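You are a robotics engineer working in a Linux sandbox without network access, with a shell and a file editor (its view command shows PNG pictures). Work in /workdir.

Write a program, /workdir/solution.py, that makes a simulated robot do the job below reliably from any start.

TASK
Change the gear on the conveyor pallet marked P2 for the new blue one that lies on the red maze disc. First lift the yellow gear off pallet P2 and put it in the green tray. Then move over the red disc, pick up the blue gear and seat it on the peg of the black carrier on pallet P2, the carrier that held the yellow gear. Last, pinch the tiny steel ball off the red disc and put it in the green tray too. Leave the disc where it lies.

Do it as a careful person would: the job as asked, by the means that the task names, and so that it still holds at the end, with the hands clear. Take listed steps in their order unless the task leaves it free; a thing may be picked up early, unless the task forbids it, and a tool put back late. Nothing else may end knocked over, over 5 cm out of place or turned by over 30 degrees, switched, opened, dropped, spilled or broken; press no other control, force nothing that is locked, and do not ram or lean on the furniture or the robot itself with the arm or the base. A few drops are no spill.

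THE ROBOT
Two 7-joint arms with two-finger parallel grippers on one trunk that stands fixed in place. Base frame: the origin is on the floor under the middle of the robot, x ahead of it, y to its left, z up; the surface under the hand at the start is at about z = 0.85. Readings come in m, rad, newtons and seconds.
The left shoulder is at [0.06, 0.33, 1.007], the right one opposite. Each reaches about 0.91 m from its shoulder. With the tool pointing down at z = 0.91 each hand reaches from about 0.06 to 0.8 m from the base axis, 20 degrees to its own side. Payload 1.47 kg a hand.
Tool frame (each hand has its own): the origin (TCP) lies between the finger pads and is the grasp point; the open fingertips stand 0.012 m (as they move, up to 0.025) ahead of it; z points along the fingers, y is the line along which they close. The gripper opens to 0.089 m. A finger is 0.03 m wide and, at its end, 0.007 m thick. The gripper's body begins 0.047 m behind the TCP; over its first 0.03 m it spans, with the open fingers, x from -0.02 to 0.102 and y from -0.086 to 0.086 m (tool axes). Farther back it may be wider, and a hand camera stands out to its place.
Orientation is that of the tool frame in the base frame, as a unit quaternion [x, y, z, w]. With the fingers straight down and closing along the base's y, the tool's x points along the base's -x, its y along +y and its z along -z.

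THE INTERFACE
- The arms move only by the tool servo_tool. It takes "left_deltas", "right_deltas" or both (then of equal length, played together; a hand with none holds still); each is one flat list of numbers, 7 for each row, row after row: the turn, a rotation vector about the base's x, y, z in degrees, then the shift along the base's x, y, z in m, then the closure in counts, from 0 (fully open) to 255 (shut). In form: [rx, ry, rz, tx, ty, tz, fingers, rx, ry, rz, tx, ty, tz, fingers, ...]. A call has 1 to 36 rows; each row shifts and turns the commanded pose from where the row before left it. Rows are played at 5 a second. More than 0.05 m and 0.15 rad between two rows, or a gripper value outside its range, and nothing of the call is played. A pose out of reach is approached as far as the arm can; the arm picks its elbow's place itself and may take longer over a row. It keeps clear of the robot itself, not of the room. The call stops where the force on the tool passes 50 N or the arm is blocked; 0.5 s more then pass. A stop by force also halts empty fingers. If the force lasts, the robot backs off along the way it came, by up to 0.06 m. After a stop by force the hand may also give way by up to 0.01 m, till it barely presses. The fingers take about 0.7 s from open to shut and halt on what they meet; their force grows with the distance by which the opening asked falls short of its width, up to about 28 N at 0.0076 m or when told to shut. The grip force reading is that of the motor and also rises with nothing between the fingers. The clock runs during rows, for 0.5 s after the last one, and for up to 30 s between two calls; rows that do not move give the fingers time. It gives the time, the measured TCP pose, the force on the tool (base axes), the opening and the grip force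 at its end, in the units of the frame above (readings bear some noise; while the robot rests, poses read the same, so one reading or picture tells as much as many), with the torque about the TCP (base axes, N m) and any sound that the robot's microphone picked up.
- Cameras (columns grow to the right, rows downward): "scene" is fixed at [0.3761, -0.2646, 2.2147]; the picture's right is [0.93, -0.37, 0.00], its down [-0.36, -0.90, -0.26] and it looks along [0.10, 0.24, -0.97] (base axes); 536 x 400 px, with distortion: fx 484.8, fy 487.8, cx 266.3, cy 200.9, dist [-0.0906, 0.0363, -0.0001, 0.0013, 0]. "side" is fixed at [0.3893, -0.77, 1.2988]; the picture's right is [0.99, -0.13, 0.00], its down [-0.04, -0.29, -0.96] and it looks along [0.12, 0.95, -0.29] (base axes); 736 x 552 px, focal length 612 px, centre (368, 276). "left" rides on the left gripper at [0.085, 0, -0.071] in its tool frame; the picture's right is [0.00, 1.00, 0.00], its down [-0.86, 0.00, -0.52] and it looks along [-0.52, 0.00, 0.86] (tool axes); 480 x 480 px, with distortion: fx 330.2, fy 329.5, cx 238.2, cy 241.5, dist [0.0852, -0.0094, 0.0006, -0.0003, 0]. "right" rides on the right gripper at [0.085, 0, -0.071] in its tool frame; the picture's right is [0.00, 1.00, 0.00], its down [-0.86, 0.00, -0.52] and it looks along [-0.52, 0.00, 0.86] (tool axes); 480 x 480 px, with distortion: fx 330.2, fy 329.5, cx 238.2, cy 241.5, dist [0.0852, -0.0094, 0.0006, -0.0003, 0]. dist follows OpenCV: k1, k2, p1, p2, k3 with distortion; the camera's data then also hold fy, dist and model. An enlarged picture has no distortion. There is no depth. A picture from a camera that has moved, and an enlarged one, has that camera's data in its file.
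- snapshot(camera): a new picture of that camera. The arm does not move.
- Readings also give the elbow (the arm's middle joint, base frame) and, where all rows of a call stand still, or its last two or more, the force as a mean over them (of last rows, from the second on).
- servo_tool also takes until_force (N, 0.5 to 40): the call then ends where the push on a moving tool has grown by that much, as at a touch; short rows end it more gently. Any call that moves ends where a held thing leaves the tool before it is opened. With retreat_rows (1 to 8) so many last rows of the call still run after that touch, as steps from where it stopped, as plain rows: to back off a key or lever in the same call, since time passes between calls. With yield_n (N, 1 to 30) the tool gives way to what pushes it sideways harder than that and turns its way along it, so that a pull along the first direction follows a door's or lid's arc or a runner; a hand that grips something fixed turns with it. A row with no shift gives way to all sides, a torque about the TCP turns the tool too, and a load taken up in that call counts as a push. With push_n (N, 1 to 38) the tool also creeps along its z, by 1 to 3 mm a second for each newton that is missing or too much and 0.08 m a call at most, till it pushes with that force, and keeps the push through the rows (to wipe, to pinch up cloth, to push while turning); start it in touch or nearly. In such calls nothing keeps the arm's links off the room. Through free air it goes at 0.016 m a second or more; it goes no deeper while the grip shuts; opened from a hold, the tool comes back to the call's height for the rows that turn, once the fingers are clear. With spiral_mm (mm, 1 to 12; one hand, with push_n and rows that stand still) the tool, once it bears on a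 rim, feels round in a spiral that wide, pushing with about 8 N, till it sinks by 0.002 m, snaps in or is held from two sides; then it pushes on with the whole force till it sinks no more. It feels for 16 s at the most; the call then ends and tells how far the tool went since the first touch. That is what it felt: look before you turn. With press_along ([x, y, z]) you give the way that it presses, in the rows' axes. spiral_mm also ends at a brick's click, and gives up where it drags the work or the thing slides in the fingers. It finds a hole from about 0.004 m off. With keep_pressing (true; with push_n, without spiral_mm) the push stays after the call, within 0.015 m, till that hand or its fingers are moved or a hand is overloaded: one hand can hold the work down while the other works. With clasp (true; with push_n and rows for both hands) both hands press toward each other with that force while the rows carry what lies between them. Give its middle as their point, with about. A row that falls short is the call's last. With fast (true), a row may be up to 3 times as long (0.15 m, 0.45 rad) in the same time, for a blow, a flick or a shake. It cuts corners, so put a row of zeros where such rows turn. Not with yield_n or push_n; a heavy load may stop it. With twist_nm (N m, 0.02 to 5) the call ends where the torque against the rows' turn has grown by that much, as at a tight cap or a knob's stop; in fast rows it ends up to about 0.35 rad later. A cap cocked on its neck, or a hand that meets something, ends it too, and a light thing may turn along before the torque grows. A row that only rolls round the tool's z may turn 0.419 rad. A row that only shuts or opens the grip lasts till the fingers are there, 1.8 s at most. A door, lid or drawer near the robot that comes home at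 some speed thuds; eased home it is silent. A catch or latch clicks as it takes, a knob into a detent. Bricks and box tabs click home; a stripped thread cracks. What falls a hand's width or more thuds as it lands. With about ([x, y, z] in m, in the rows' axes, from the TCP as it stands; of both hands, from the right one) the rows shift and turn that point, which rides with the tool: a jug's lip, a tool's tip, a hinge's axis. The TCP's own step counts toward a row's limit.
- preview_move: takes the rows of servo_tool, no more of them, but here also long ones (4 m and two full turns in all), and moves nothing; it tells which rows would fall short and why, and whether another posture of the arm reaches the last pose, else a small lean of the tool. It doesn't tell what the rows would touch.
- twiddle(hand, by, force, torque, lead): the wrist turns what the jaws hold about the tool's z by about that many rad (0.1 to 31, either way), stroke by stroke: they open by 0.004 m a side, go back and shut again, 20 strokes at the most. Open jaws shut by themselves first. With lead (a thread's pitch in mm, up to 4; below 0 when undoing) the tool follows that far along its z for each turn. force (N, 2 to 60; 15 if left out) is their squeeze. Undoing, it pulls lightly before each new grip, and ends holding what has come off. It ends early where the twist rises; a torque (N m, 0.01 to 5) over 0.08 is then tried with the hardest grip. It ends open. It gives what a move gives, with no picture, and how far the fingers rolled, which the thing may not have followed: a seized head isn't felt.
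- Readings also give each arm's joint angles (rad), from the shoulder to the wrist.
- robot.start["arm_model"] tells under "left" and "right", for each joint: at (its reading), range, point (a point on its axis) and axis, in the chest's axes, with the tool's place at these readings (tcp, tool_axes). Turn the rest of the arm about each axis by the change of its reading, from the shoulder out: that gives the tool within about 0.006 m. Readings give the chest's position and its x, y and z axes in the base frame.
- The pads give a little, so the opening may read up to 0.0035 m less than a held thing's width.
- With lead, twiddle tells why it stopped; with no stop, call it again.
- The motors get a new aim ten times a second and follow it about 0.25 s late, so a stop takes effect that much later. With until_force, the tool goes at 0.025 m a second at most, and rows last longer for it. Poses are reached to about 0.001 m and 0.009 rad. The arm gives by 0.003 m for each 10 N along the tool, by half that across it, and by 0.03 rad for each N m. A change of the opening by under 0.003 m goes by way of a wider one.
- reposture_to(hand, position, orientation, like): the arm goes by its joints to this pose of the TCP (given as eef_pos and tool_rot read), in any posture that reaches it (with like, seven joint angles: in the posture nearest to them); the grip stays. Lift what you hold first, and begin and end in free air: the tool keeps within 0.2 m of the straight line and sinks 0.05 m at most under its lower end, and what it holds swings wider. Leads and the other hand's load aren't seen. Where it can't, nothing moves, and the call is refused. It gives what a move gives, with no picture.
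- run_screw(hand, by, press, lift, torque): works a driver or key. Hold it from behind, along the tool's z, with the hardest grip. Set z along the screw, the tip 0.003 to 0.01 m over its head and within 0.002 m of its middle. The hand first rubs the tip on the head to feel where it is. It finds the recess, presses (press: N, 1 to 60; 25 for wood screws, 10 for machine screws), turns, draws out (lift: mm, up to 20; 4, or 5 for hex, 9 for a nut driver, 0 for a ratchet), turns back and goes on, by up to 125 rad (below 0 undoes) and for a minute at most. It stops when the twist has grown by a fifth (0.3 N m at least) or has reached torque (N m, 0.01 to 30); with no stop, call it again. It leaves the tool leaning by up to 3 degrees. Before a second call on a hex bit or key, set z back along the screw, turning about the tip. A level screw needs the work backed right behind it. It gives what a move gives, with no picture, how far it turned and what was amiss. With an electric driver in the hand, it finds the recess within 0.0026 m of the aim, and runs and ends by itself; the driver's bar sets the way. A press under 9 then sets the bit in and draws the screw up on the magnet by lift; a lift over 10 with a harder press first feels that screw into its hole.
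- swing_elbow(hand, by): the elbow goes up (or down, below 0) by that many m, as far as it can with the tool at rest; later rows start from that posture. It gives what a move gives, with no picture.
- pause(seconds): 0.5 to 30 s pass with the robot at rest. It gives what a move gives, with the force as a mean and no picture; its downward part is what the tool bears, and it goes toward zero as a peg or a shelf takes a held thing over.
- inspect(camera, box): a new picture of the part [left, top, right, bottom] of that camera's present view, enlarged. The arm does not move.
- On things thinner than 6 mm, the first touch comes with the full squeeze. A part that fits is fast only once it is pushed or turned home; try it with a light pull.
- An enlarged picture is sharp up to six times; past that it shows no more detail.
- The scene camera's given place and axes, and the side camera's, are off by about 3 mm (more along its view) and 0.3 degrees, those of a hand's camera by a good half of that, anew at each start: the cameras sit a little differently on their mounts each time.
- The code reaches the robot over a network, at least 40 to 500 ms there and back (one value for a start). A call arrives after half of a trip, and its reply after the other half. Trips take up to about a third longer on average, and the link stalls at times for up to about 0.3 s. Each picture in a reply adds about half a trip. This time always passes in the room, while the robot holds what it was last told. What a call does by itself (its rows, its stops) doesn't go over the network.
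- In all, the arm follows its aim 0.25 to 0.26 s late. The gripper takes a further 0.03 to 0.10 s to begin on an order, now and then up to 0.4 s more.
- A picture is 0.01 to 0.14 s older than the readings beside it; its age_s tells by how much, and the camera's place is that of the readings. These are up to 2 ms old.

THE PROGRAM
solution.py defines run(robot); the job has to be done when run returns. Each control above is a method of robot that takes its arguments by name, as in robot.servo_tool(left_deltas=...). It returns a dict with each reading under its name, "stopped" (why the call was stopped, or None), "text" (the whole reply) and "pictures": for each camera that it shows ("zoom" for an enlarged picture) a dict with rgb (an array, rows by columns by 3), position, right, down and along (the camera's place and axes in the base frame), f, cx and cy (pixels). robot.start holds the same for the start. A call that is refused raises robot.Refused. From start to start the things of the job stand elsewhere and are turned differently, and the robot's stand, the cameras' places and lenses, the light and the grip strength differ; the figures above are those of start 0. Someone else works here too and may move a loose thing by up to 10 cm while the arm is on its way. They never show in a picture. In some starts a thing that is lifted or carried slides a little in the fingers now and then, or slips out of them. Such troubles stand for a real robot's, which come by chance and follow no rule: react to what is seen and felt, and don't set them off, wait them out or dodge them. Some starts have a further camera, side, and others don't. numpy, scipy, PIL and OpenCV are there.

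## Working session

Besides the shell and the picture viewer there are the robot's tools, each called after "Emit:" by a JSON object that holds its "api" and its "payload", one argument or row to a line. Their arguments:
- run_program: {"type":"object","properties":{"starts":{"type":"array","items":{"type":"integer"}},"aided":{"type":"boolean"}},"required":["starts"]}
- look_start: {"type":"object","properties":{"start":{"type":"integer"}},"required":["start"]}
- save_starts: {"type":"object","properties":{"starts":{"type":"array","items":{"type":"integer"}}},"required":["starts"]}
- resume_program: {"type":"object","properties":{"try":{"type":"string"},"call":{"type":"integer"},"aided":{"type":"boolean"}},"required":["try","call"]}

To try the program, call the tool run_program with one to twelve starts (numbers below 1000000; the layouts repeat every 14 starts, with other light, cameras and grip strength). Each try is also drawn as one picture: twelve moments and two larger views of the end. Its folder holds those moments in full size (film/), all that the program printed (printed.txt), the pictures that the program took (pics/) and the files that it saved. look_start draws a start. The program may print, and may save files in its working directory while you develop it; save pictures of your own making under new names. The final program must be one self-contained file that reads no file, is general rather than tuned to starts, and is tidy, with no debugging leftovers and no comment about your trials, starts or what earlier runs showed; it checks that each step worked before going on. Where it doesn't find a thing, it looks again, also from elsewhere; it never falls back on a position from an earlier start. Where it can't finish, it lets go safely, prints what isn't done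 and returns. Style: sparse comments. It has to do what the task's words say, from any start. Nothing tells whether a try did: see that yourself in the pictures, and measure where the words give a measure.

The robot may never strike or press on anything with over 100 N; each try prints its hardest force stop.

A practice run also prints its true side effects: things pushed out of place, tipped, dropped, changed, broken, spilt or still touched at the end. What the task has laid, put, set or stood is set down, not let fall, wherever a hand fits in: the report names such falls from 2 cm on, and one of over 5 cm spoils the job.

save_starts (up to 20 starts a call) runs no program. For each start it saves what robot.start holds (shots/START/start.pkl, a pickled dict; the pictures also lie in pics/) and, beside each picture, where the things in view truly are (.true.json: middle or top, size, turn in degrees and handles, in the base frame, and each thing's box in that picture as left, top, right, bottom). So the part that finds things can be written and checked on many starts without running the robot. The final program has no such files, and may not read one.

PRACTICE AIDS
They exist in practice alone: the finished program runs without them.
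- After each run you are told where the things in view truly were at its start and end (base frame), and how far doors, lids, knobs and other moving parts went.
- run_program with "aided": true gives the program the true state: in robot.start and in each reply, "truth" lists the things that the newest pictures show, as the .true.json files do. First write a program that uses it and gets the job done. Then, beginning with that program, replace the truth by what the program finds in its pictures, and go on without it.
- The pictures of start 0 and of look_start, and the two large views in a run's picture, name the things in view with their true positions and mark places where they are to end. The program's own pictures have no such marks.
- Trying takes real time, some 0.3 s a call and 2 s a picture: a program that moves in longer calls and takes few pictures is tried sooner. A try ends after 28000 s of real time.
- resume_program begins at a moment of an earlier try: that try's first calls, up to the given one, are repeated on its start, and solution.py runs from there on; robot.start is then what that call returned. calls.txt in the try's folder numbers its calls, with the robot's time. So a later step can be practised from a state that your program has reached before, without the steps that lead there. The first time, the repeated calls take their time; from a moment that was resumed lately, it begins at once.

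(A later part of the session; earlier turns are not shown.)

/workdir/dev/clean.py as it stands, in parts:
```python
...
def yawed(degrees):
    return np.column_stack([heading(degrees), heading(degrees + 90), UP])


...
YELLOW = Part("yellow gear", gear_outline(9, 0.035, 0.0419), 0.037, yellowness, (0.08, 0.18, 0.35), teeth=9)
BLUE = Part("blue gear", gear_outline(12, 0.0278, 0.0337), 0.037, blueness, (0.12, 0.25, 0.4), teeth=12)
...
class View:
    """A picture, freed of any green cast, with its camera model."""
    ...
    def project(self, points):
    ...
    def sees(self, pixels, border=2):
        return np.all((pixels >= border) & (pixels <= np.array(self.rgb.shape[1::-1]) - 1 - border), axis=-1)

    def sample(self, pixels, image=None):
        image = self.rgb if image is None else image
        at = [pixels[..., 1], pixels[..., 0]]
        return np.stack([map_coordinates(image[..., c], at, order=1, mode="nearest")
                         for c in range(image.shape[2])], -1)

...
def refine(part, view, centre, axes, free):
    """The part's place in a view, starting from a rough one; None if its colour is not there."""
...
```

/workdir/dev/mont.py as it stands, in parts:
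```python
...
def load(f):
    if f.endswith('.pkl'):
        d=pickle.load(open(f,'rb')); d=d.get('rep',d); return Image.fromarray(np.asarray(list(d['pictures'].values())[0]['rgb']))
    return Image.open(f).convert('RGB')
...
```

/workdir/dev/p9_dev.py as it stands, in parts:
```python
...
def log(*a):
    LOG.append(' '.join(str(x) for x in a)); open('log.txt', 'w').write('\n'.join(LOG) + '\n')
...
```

Emit:
{"api": "run_program", "payload": {
  "starts": [2,6,9,10],
  "aided": true
}}

```text
start 2: the program ran to its end; ended at 167 s after 97 calls; force stops 0; side effects: none; picture: runs/010_start2/film.png
truly, at the start (base frame, m): 9-tooth gear middle [0.733, -0.144, 1.026], turned -73.0 degrees; good tray top [0.486, 0.235, 0.854], turned -30.0 degrees; 12-tooth gear middle [0.46, -0.06, 0.892], turned -90.0 degrees; carrier top [0.732, -0.143, 1.008], turned -90.0 degrees; steel ball middle [0.447, -0.115, 0.878], turned -112.0 degrees; maze disc middle [0.44, -0.06, 0.862], turned -90.0 degrees; passed-parts tray middle [0.486, 0.235, 0.885], turned -30.0 degrees; gear carrier middle [0.732, -0.143, 1.015], turned -90.0 degrees; conveyor pallet middle [0.732, -0.143, 0.995], turned -90.0 degrees
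truly, at the end (base frame, m): 9-tooth gear middle [0.49, 0.245, 0.872], turned -50.0 degrees; good tray top [0.486, 0.235, 0.854], turned -30.0 degrees; 12-tooth gear middle [0.733, -0.142, 1.026], turned -110.0 degrees; carrier top [0.733, -0.142, 1.008], turned -90.0 degrees; steel ball middle [0.427, 0.273, 0.858], turned -93.0 degrees; start button middle [0.352, -0.607, 0.918], slid to -0.0 (shut 0.0, open 0.004); stop button middle [0.352, -0.663, 0.918], slid to -0.0 (shut 0.0, open 0.004); jog button middle [0.352, -0.719, 0.918], slid to -0.0 (shut 0.0, open 0.004); mode switch middle [0.428, -0.612, 0.924], turned to 0.0 degrees (shut 0.0, open 90.0); loading stop switch middle [0.428, -0.678, 0.924], turned to 0.0 degrees (shut 0.0, open 90.0); check button middle [0.352, -0.775, 0.918], slid to -0.0 (shut 0.0, open 0.004); inspection stop switch middle [0.428, -0.744, 0.924], turned to 0.0 degrees (shut 0.0, open 90.0); reset button middle [0.352, -0.831, 0.918], slid to -0.0 (shut 0.0, open 0.004); ring light switch middle [0.428, -0.81, 0.924], turned to 0.0 degrees (shut 0.0, open 90.0); 10-tooth gear middle [0.36, 0.8, 0.868], turned 90.0 degrees
truly, parts that move: start button slides from 0 (shut) to 4 (open) mm: -0 at the start, -0 to -0 on the way, -0 at the end; stop button slides from 0 (shut) to 4 (open) mm: -0 at the start, -0 to -0 on the way, -0 at the end; jog button slides from 0 (shut) to 4 (open) mm: -0 at the start, -0 to -0 on the way, -0 at the end; mode switch turns from 0 (shut) to 90 (open) degrees: 0 at the start, 0 to 0 on the way, 0 at the end; loading stop switch turns from 0 (shut) to 90 (open) degrees: 0 at the start, 0 to 0 on the way, 0 at the end; check button slides from 0 (shut) to 4 (open) mm: -0 at the start, -0 to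 -0 on the way, -0 at the end; inspection stop switch turns from 0 (shut) to 90 (open) degrees: 0 at the start, 0 to 0 on the way, 0 at the end; reset button slides from 0 (shut) to 4 (open) mm: -0 at the start, -0 to -0 on the way, -0 at the end
PLAN yellow gear right 30 None
PLAN blue gear right 30 None
Setback: the fingers missed the blue gear
PLAN blue gear right 30 None
end 167.3 pictures 29

start 6: the program ran to its end; ended at 201 s after 105 calls; force stops 0; side effects: none; picture: runs/010_start6/film.png
truly, at the start (base frame, m): 9-tooth gear middle [0.783, -0.144, 1.026], turned -73.0 degrees; good tray top [0.539, 0.287, 0.854], turned 86.0 degrees; 12-tooth gear middle [0.51, -0.06, 0.892], turned -90.0 degrees; carrier top [0.782, -0.143, 1.008], turned -90.0 degrees; steel ball middle [0.576, -0.074, 0.878], turned 25.0 degrees; loading stop switch middle [0.478, -0.678, 0.924], turned to 0.0 degrees (shut 0.0, open 90.0); mode switch middle [0.478, -0.612, 0.924], turned to 0.0 degrees (shut 0.0, open 90.0); stop button middle [0.402, -0.663, 0.918], slid to -0.0 (shut 0.0, open 0.004); start button middle [0.402, -0.607, 0.918], slid to -0.0 (shut 0.0, open 0.004); inspection stop switch middle [0.478, -0.744, 0.924], turned to 0.0 degrees (shut 0.0, open 90.0); jog button middle [0.402, -0.719, 0.918], slid to -0.0 (shut 0.0, open 0.004); check button middle [0.402, -0.775, 0.918], slid to -0.0 (shut 0.0, open 0.004); ring light switch middle [0.478, -0.81, 0.924], turned to 0.0 degrees (shut 0.0, open 90.0); reset button middle [0.402, -0.831, 0.918], slid to -0.0 (shut 0.0, open 0.004); speed dial middle [0.562, -0.832, 0.924], turned to 90.0 degrees (shut 0.0, open 180.0); main switch middle [0.556, -0.92, 0.922], turned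 to 90.0 degrees (shut 0.0, open 90.0)
truly, at the end (base frame, m): 9-tooth gear middle [0.528, 0.288, 0.872], turned -1.0 degrees; good tray top [0.539, 0.287, 0.854], turned 86.0 degrees; 12-tooth gear middle [0.783, -0.143, 1.026], turned -100.0 degrees; carrier top [0.782, -0.143, 1.008], turned -90.0 degrees; steel ball middle [0.534, 0.222, 0.858], turned 75.0 degrees; start button middle [0.402, -0.607, 0.918], slid to -0.0 (shut 0.0, open 0.004); mode switch middle [0.478, -0.612, 0.924], turned to 0.0 degrees (shut 0.0, open 90.0); loading stop switch middle [0.478, -0.678, 0.924], turned to 0.0 degrees (shut 0.0, open 90.0); inspection stop switch middle [0.478, -0.744, 0.924], turned to 0.0 degrees (shut 0.0, open 90.0)
truly, parts that move: loading stop switch turns from 0 (shut) to 90 (open) degrees: 0 at the start, 0 to 0 on the way, 0 at the end; mode switch turns from 0 (shut) to 90 (open) degrees: 0 at the start, 0 to 0 on the way, 0 at the end; stop button slides from 0 (shut) to 4 (open) mm: -0 at the start, -0 to -0 on the way, -0 at the end; start button slides from 0 (shut) to 4 (open) mm: -0 at the start, -0 to -0 on the way, -0 at the end; inspection stop switch turns from 0 (shut) to 90 (open) degrees: 0 at the start, 0 to 0 on the way, 0 at the end; jog button slides from 0 (shut) to 4 (open) mm: -0 at the start, -0 to -0 on the way, -0 at the end; check button slides from 0 (shut) to 4 (open) mm: -0 at the start, -0 to -0 on the way, -0 at the end; ring light switch turns from 0 (shut) to 90 (open) degrees: 0 at the start, 0 to 0 on the way, 0 at the end
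PLAN yellow gear right 30 [0.53502697 0.11380282 0.8685    ]
PLAN yellow gear left 12 None
PLAN blue gear right 30 None
end 201.0 pictures 31

start 9: the program ran to its end; ended at 162 s after 94 calls; force stops 0; side effects: none; picture: runs/010_start9/film.png
truly, at the start (base frame, m): 9-tooth gear middle [0.583, -0.193, 1.026], turned -73.0 degrees; good tray top [0.242, 0.245, 0.854], turned 151.0 degrees; 12-tooth gear middle [0.31, -0.11, 0.892], turned -90.0 degrees; carrier top [0.582, -0.193, 1.008], turned -90.0 degrees; steel ball middle [0.26, -0.167, 0.878], turned 130.0 degrees; mode switch middle [0.278, -0.662, 0.924], turned to 0.0 degrees (shut 0.0, open 90.0); loading stop switch middle [0.278, -0.728, 0.924], turned to 0.0 degrees (shut 0.0, open 90.0); start button middle [0.202, -0.657, 0.918], slid to -0.0 (shut 0.0, open 0.004); stop button middle [0.202, -0.713, 0.918], slid to -0.0 (shut 0.0, open 0.004); inspection stop switch middle [0.278, -0.794, 0.924], turned to 0.0 degrees (shut 0.0, open 90.0); jog button middle [0.202, -0.769, 0.918], slid to -0.0 (shut 0.0, open 0.004); ring light switch middle [0.278, -0.86, 0.924], turned to 0.0 degrees (shut 0.0, open 90.0); check button middle [0.202, -0.825, 0.918], slid to -0.0 (shut 0.0, open 0.004); conveyor pallet middle [0.582, 0.167, 0.995], turned -90.0 degrees; speed dial middle [0.362, -0.882, 0.924], turned to 90.0 degrees (shut 0.0, open 180.0); passed-parts tray middle [0.242, 0.245, 0.885], turned 151.0 degrees
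truly, at the end (base frame, m): 9-tooth gear middle [0.247, 0.241, 0.872], turned -40.0 degrees; good tray top [0.242, 0.245, 0.854], turned 152.0 degrees; 12-tooth gear middle [0.58, -0.192, 1.026], turned -89.0 degrees; carrier top [0.581, -0.193, 1.008], turned -90.0 degrees; steel ball middle [0.302, 0.212, 0.858], turned 170.0 degrees; start button middle [0.202, -0.657, 0.918], slid to -0.0 (shut 0.0, open 0.004); mode switch middle [0.278, -0.662, 0.924], turned to 0.0 degrees (shut 0.0, open 90.0); stop button middle [0.202, -0.713, 0.918], slid to -0.0 (shut 0.0, open 0.004); loading stop switch middle [0.278, -0.728, 0.924], turned to 0.0 degrees (shut 0.0, open 90.0); jog button middle [0.202, -0.769, 0.918], slid to -0.0 (shut 0.0, open 0.004); inspection stop switch middle [0.278, -0.794, 0.924], turned to 0.0 degrees (shut 0.0, open 90.0); 10-tooth gear middle [0.21, 0.75, 0.868], turned 90.0 degrees; check button middle [0.202, -0.825, 0.918], slid to -0.0 (shut 0.0, open 0.004); 14-tooth gear middle [0.325, 0.755, 0.868], turned 85.0 degrees; ring light switch middle [0.278, -0.86, 0.924], turned to 0.0 degrees (shut 0.0, open 90.0); reset button middle [0.202, -0.881, 0.918], slid to -0.0 (shut 0.0, open 0.004)
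truly, parts that move: mode switch turns from 0 (shut) to 90 (open) degrees: 0 at the start, 0 to 0 on the way, 0 at the end; loading stop switch turns from 0 (shut) to 90 (open) degrees: 0 at the start, 0 to 0 on the way, 0 at the end; start button slides from 0 (shut) to 4 (open) mm: -0 at the start, -0 to -0 on the way, -0 at the end; stop button slides from 0 (shut) to 4 (open) mm: -0 at the start, -0 to -0 on the way, -0 at the end; inspection stop switch turns from 0 (shut) to 90 (open) degrees: 0 at the start, 0 to 0 on the way, 0 at the end; jog button slides from 0 (shut) to 4 (open) mm: -0 at the start, -0 to -0 on the way, -0 at the end; ring light switch turns from 0 (shut) to 90 (open) degrees: 0 at the start, 0 to 0 on the way, 0 at the end; check button slides from 0 (shut) to 4 (open) mm: -0 at the start, -0 to -0 on the way, -0 at the end
PLAN yellow gear right 0 None
PLAN blue gear right 12 None
Setback: the right hand came down on the blue gear
PLAN blue gear right 12 None
end 161.9 pictures 29

start 10: the program ran to its end; ended at 219 s after 100 calls; force stops 0; side effects: none; picture: runs/010_start10/film.png
truly, at the start (base frame, m): 9-tooth gear middle [0.733, -0.144, 1.026], turned -73.0 degrees; good tray top [0.513, 0.426, 0.854], turned 115.0 degrees; 12-tooth gear middle [0.46, -0.06, 0.892], turned -90.0 degrees; carrier top [0.732, -0.143, 1.008], turned -90.0 degrees; steel ball middle [0.427, 0.029, 0.878], turned 71.0 degrees; mode switch middle [0.428, -0.612, 0.924], turned to 0.0 degrees (shut 0.0, open 90.0); start button middle [0.352, -0.607, 0.918], slid to -0.0 (shut 0.0, open 0.004); loading stop switch middle [0.428, -0.678, 0.924], turned to 0.0 degrees (shut 0.0, open 90.0); stop button middle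 [0.352, -0.663, 0.918], slid to -0.0 (shut 0.0, open 0.004); jog button middle [0.352, -0.719, 0.918], slid to -0.0 (shut 0.0, open 0.004); inspection stop switch middle [0.428, -0.744, 0.924], turned to 0.0 degrees (shut 0.0, open 90.0); check button middle [0.352, -0.775, 0.918], slid to -0.0 (shut 0.0, open 0.004); ring light switch middle [0.428, -0.81, 0.924], turned to 0.0 degrees (shut 0.0, open 90.0); reset button middle [0.352, -0.831, 0.918], slid to -0.0 (shut 0.0, open 0.004); speed dial middle [0.512, -0.832, 0.924], turned to 90.0 degrees (shut 0.0, open 180.0)
truly, at the end (base frame, m): 9-tooth gear middle [0.505, 0.42, 0.872], turned -10.0 degrees; good tray top [0.513, 0.426, 0.854], turned 115.0 degrees; 12-tooth gear middle [0.732, -0.142, 1.026], turned -70.0 degrees; carrier top [0.732, -0.143, 1.008], turned -90.0 degrees; steel ball middle [0.483, 0.483, 0.858], turned -139.0 degrees; start button middle [0.352, -0.607, 0.918], slid to -0.0 (shut 0.0, open 0.004); stop button middle [0.352, -0.663, 0.918], slid to -0.0 (shut 0.0, open 0.004); jog button middle [0.352, -0.719, 0.918], slid to -0.0 (shut 0.0, open 0.004); mode switch middle [0.428, -0.612, 0.924], turned to 0.0 degrees (shut 0.0, open 90.0); loading stop switch middle [0.428, -0.678, 0.924], turned to 0.0 degrees (shut 0.0, open 90.0); check button middle [0.352, -0.775, 0.918], slid to -0.0 (shut 0.0, open 0.004); inspection stop switch middle [0.428, -0.744, 0.924], turned to 0.0 degrees (shut 0.0, open 90.0); reset button middle [0.352, -0.831, 0.918], slid to -0.0 (shut 0.0, open 0.004); ring light switch middle [0.428, -0.81, 0.924], turned to 0.0 degrees (shut 0.0, open 90.0); 10-tooth gear middle [0.36, 0.8, 0.868], turned 90.0 degrees
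truly, parts that move: mode switch turns from 0 (shut) to 90 (open) degrees: 0 at the start, 0 to 0 on the way, 0 at the end; start button slides from 0 (shut) to 4 (open) mm: -0 at the start, -0 to -0 on the way, -0 at the end; loading stop switch turns from 0 (shut) to 90 (open) degrees: 0 at the start, 0 to 0 on the way, 0 at the end; stop button slides from 0 (shut) to 4 (open) mm: -0 at the start, -0 to -0 on the way, -0 at the end; jog button slides from 0 (shut) to 4 (open) mm: -0 at the start, -0 to -0 on the way, -0 at the end; inspection stop switch turns from 0 (shut) to 90 (open) degrees: 0 at the start, 0 to 0 on the way, 0 at the end; check button slides from 0 (shut) to 4 (open) mm: -0 at the start, -0 to -0 on the way, -0 at the end; ring light switch turns from 0 (shut) to 90 (open) degrees: 0 at the start, 0 to 0 on the way, 0 at the end
PLAN yellow gear right 30 [0.44267753 0.24480679 0.8685    ]
PLAN yellow gear left 12 None
PLAN blue gear right 30 None
end 218.5 pictures 30
```

```bash
cd /workdir && for s in 2 9; do echo == $s; grep -B12 -A5 TROUBLE runs/010_start$s/log.txt | sed 's/ j \[[^]]*\]//' | cut -c1-190; done; python3 dev/t_ball.py .7 1.3 .7 3 14 | grep ^010;  python3 dev/t_ball.py .7 1.3 .7 3 14 | grep ^00
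```

```text
== 2
 see red disc True [0.439, -0.06, 0.862] err [-0.7, 0.1, 0.0] yaw 43 lean 0.0 sup 0.97 0.0s
PLAN blue gear right 30 None 0.1s
   #27 t61.1 r 3r [0.4604, -0.0604, 0.9662] az45 tilt30 err [-1.0, -1.2, 0.2] w 0.0888 F [-0.4, -0.5, -0.8] 
   #28 picture 8 snapshot right 
 see blue gear True [0.462, -0.059, 0.895] err [1.5, 1.2, 3.5] yaw 60 lean 0.0 sup 0.80 0.1s
   #29 t62.5 r 1r [0.4601, -0.0604, 0.9663] az45 tilt30 err [-0.3, 0.0, 0.1] w 0.0828 F [0.4, 0.4, 0.1] 
      truth 12-tooth gear [0.399, -0.071, 0.892] tilt 0
   #30 t63.7 r 3r [0.4617, -0.0569, 0.9577] az45 tilt30 err [0.2, 1.9, 0.7] w 0.0828 F [-0.2, -0.2, -0.3] {'until_force': 6}
   #31 t65.1 r 4r [0.462, -0.06, 0.9435] az45 tilt30 err [0.5, -1.2, -1.5] w 0.0828 F [0.0, 0.0, 0.5] {'until_force': 6}
   #32 t65.9 r 1r [0.461, -0.0589, 0.9447] az45 tilt30 err [-0.5, -0.1, -0.3] w 0.0828 F [0.4, 0.6, 0.1] 
   #33 t68.3 r 9r [0.4622, -0.0586, 0.9137] az45 tilt30 err [0.7, 0.2, 2.7] w 0.0828 F [0.8, 0.8, 0.9] {'until_force': 6}
   #34 t69.7 r 1r [0.4619, -0.0587, 0.9135] az45 tilt30 err [-0.3, -0.1, -0.2] w 0.0 F [-0.9, -0.8, -0.7] 
TROUBLE the fingers missed the blue gear
   #35 t70.7 r 1r [0.4619, -0.0587, 0.9135] az45 tilt30 err [0.0, 0.0, 0.0] w 0.0158 F [-0.1, 0.4, 0.2] 
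   #36 t72.6 r 6r [0.4255, -0.0841, 0.9938] az34 tilt28 err [1.5, 0.0, -3.2] w 0.0158 F [-0.1, -0.3, -0.3] 
   #37 t74.0 r 1r [0.425, -0.0842, 0.9951] az34 tilt28 err [-0.5, -0.1, 1.3] w 0.0888 F [0.1, -0.4, -0.4] 
   #38 picture 9 snapshot right 
 see blue gear True [0.401, -0.07, 0.895] err [1.5, 1.2, 3.5] yaw 61 lean 0.0 sup 0.76 0.6s
== 9
   #25 picture 7 snapshot right 
 see blue gear True [0.309, -0.109, 0.897] err [-1.3, 1.4, 5.5] yaw 120 lean 0.0 sup 0.89 0.2s
 see red disc True [0.286, -0.108, 0.862] err [-4.4, 2.0, 0.0] yaw 135 lean 0.0 sup 1.00 0.0s
PLAN blue gear right 12 None 0.0s
   #26 t60.0 r 3r [0.3099, -0.1061, 0.9653] az45 tilt12 err [1.2, 2.5, -0.5] w 0.0886 F [0.1, 0.5, 0.1] 
   #27 picture 8 snapshot right 
 see blue gear True [0.309, -0.108, 0.898] err [-1.0, 2.3, 6.0] yaw 150 lean 0.0 sup 0.72 0.8s
   #28 t62.0 r 1r [0.3098, -0.1062, 0.9653] az45 tilt12 err [-0.1, -0.1, 0.0] w 0.0827 F [0.3, 0.5, 0.4] 
      truth 12-tooth gear [0.271, -0.074, 0.892] tilt 0
   #29 t63.2 r 3r [0.308, -0.1082, 0.9566] az45 tilt12 err [-1.0, -0.5, -0.7] w 0.0827 F [0.5, 0.6, -0.4] {'until_force': 6}
   #30 t64.3 r 3r [0.3089, -0.1068, 0.9447] az45 tilt12 err [-0.1, 0.9, -0.6] w 0.0827 F [0.2, -0.2, 0.3] {'until_force': 6}
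   #31 t66.5 r 9r [0.3093, -0.1064, 0.9275] az45 tilt12 err [0.3, 1.3, 16.2] w 0.0831 F [1.0, -1.0, 3.1] {'until_force': 6} stopped:stopped in row 8 (right hand): the force on the tool chang
TROUBLE the right hand came down on the blue gear
   #32 t67.5 r 1r [0.3094, -0.1074, 0.9272] az45 tilt12 err [0.1, -1.0, -0.3] w 0.0889 F [0.5, -0.1, -0.8] 
   #33 t69.1 r 5r [0.2844, -0.1296, 1.0037] az42 tilt20 err [-1.7, -1.5, -1.2] w 0.0889 F [0.3, 0.3, 0.1] 
   #34 picture 9 snapshot right 
 see blue gear True [0.27, -0.071, 0.898] err [-0.8, 1.9, 5.9] yaw 30 lean 0.0 sup 0.85 0.4s
 see red disc True [0.285, -0.107, 0.862] err [-4.7, 3.1, 0.0] yaw 135 lean 0.0 sup 0.97 0.0s
010_start10 | 0.60/0.24 | 0.31/0.52 | 0.06/0.23 | 0.61/0.29 | 0.58/0.25 | 0.47/0.12 | 0.37/0.16 | 0.42/0.08  || 0.40/0.22
010_start2 | 0.68/0.25 | 0.47/0.22 | 0.68/0.22 | 0.66/0.23 | 0.61/0.25 | 0.68/0.18 | 0.65/0.25 | 0.41/0.07  || 0.62/0.19
010_start6 | 0.07/0.23 | 0.68/0.34 | 0.10/0.26 | 0.67/0.45 | 0.09/0.23 | 0.70/0.14 | 0.70/0.20 | 0.36/0.04  || 0.35/0.19
010_start9 | 0.49/0.22 | 0.42/0.21 | 0.46/0.34 | 0.28/0.30 | 0.49/0.25 | 0.48/0.45 | 0.36/0.49 | 0.18/0.07  || 0.41/0.24
008_start0 | 0.63/0.25 | 0.06/0.26 | 0.50/0.25 | 0.61/0.29 | 0.58/0.27 | 0.66/0.33 | 0.39/0.32 | 0.37/0.06  || 0.44/0.23
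008_start8 | 0.51/0.23 | 0.67/0.22 | 0.70/0.23 | 0.63/0.24 | 0.47/0.27 | 0.70/0.27 | 0.69/0.32  || 0.60/0.24
009_start1 | 0.53/0.21 | 0.57/0.27 | 0.24/0.24 | 0.44/0.25 | 0.49/0.25 | 0.50/0.57 | 0.40/0.38 | 0.53/0.02  || 0.43/0.22
009_start3 | 0.68/0.23 | 0.23/0.25 | 0.69/0.23 | 0.66/0.23 | 0.68/0.25 | 0.70/0.59 | 0.63/0.42 | 0.08/0.05  || 0.56/0.23
009_start5 | 0.69/0.22 | 0.49/0.30 | 0.69/0.29 | 0.56/0.32 | 0.65/0.25 | 0.70/0.38 | 0.68/0.15 | 0.38/0.02  || 0.61/0.27
```

```bash
cd /workdir && cat > dev/t_cal.py <<'E'
import glob,pickle,sys,time,numpy as np,cv2,collections
exec(open('dev/clean.py').read())
def se(view, position, axes, width):
    shifts = np.arange(-0.006, 0.00601, 0.0001)
    found = []
    for side in (-1, 1):
        tip = np.array([[x, side * (width / 2 + 0.001), 0.012] for x in np.linspace(-0.009, 0.009, 15)])
        pixels = view.project(position + (tip + shifts[:, None, None] * [0, 1, 0]) @ axes.T)
        shade = np.log(view.sample(pixels).mean(-1) + 20)
        step = side * np.median(shade[:-6] - shade[6:], axis=1)
        found.append(shifts[3 + step.argmax()]*1e3 if step.max()>.12 else np.nan)
    return found
res={};tiles=[]
for r in sorted(glob.glob('runs/0[01]*_start*')):
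    E=collections.defaultdict(list); F=collections.defaultdict(list)
    for f in sorted(glob.glob(f'{r}/p??*.pkl')):
        d=pickle.load(open(f,'rb')); (h,p),=d['rep']['pictures'].items()
        if h not in('left','right'): continue
        L=d['last']; A=Rotation.from_quat(L[h+'_tool_rot']).as_matrix(); P=np.array(L[h+'_eef_pos']); w=L[h+'_gripper_width']; v=View(p)
        if w>.087:
            F[h].append(se(v,P,A,w))
            if len(F[h])==1 and len(tiles)<12:
                u=v.project(P+A@[0,w/2+.001,.012]).astype(int); t=cv2.resize(p['rgb'][u[1]-50:u[1]+70,u[0]-50:u[0]+50],None,fx=2.5,fy=2.5,interpolation=cv2.INTER_CUBIC)
                for x in (-.009,0,.009): cv2.circle(t,tuple(((v.project(P+A@[x,w/2+.001,.012])-u+50.5)*2.5).astype(int).tolist()),2,(0,255,255),-1)
                tiles.append(t)
        for part,n in((YELLOW,'9-tooth gear'),(BLUE,'12-tooth gear')):
            t=d['T'][n]; c=np.array(t['centre'])
            if w>.087 and np.linalg.norm(c-v.position)<.25 and v.sees(v.project(c),130):
                g=refine(part,v,c,yawed(t['yaw']),(0,1,2,5))
                if g and g.support>.7: E[h].append((g.centre-c)@A*1e3)
    for h in E:
        e=np.mean(E[h],0); f=np.array(F[h]); m=np.nanmedian(f,0); res[r,h]=(e,m)
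        print(r[5:],h,len(E[h]),'err tool',e.round(1),'along %.1f'%(e@[-.52,0,.86]),'down %.1f'%(e@[-.86,0,-.52]),'| mean %.1f half %.1f'%(m.mean(),(m[1]-m[0])/2),'n',len(f),'sd',np.nanstd(f,0).round(1))
cv2.imwrite('pics/a.png',np.vstack([np.hstack(tiles[:6]),np.hstack(tiles[6:12])])[...,::-1])
E
python3 dev/t_cal.py 2>&1 | grep -v Warn
```

```text
008_start0 right 5 err tool [-0.3 -0.2  2.6] along 2.3 down -1.1 | mean 0.1 half -1.6 n 9 sd [0.3 0.4]
008_start3 right 3 err tool [-0.  -0.3 -0.5] along -0.4 down 0.3 | mean 0.4 half 0.1 n 4 sd [0.3 0.4]
008_start3 left 3 err tool [ 2.1  2.2 -0.2] along -1.3 down -1.7 | mean 2.0 half -0.3 n 3 sd [0.3 0.4]
008_start8 right 5 err tool [ 0.4  0.4 -2. ] along -1.9 down 0.7 | mean 0.5 half 0.8 n 9 sd [0.3 0.3]
009_start1 right 6 err tool [-1.2 -1.6  0. ] along 0.7 down 1.0 | mean -0.9 half -0.4 n 11 sd [0.3 0.2]
009_start3 right 5 err tool [-0.  -0.2 -0.3] along -0.3 down 0.2 | mean 0.7 half -0.1 n 10 sd [0.3 0.2]
009_start3 left 3 err tool [ 2.2  2.3 -0.3] along -1.4 down -1.7 | mean 2.1 half -0.0 n 3 sd [0.4 0.1]
009_start5 right 7 err tool [ 1.7 -1.  -3.1] along -3.5 down 0.2 | mean -0.8 half 1.4 n 13 sd [0.3 1.7]
010_start10 right 5 err tool [ 1.1  0.7 -1.7] along -2.0 down -0.0 | mean 1.2 half 0.6 n 10 sd [0.4 0.3]
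010_start10 left 3 err tool [-2.6  1.2  1.7] along 2.8 down 1.3 | mean 1.2 half -1.2 n 3 sd [0.4 0.3]
010_start2 right 8 err tool [ 3.2 -0.7 -1.9] along -3.3 down -1.7 | mean -0.3 half 0.8 n 13 sd [0.4 1.6]
010_start6 right 5 err tool [ 1.6 -0.5  0.7] along -0.2 down -1.7 | mean 0.0 half -0.7 n 10 sd [0.5 0.4]
010_start6 left 3 err tool [-1.   2.3 -0.2] along 0.3 down 1.0 | mean 2.0 half -0.1 n 3 sd [0.8 0.4]
010_start9 right 8 err tool [ 2.1 -1.  -5.2] along -5.6 down 0.9 | mean -0.7 half 2.7 n 13 sd [0.3 0.2]
```

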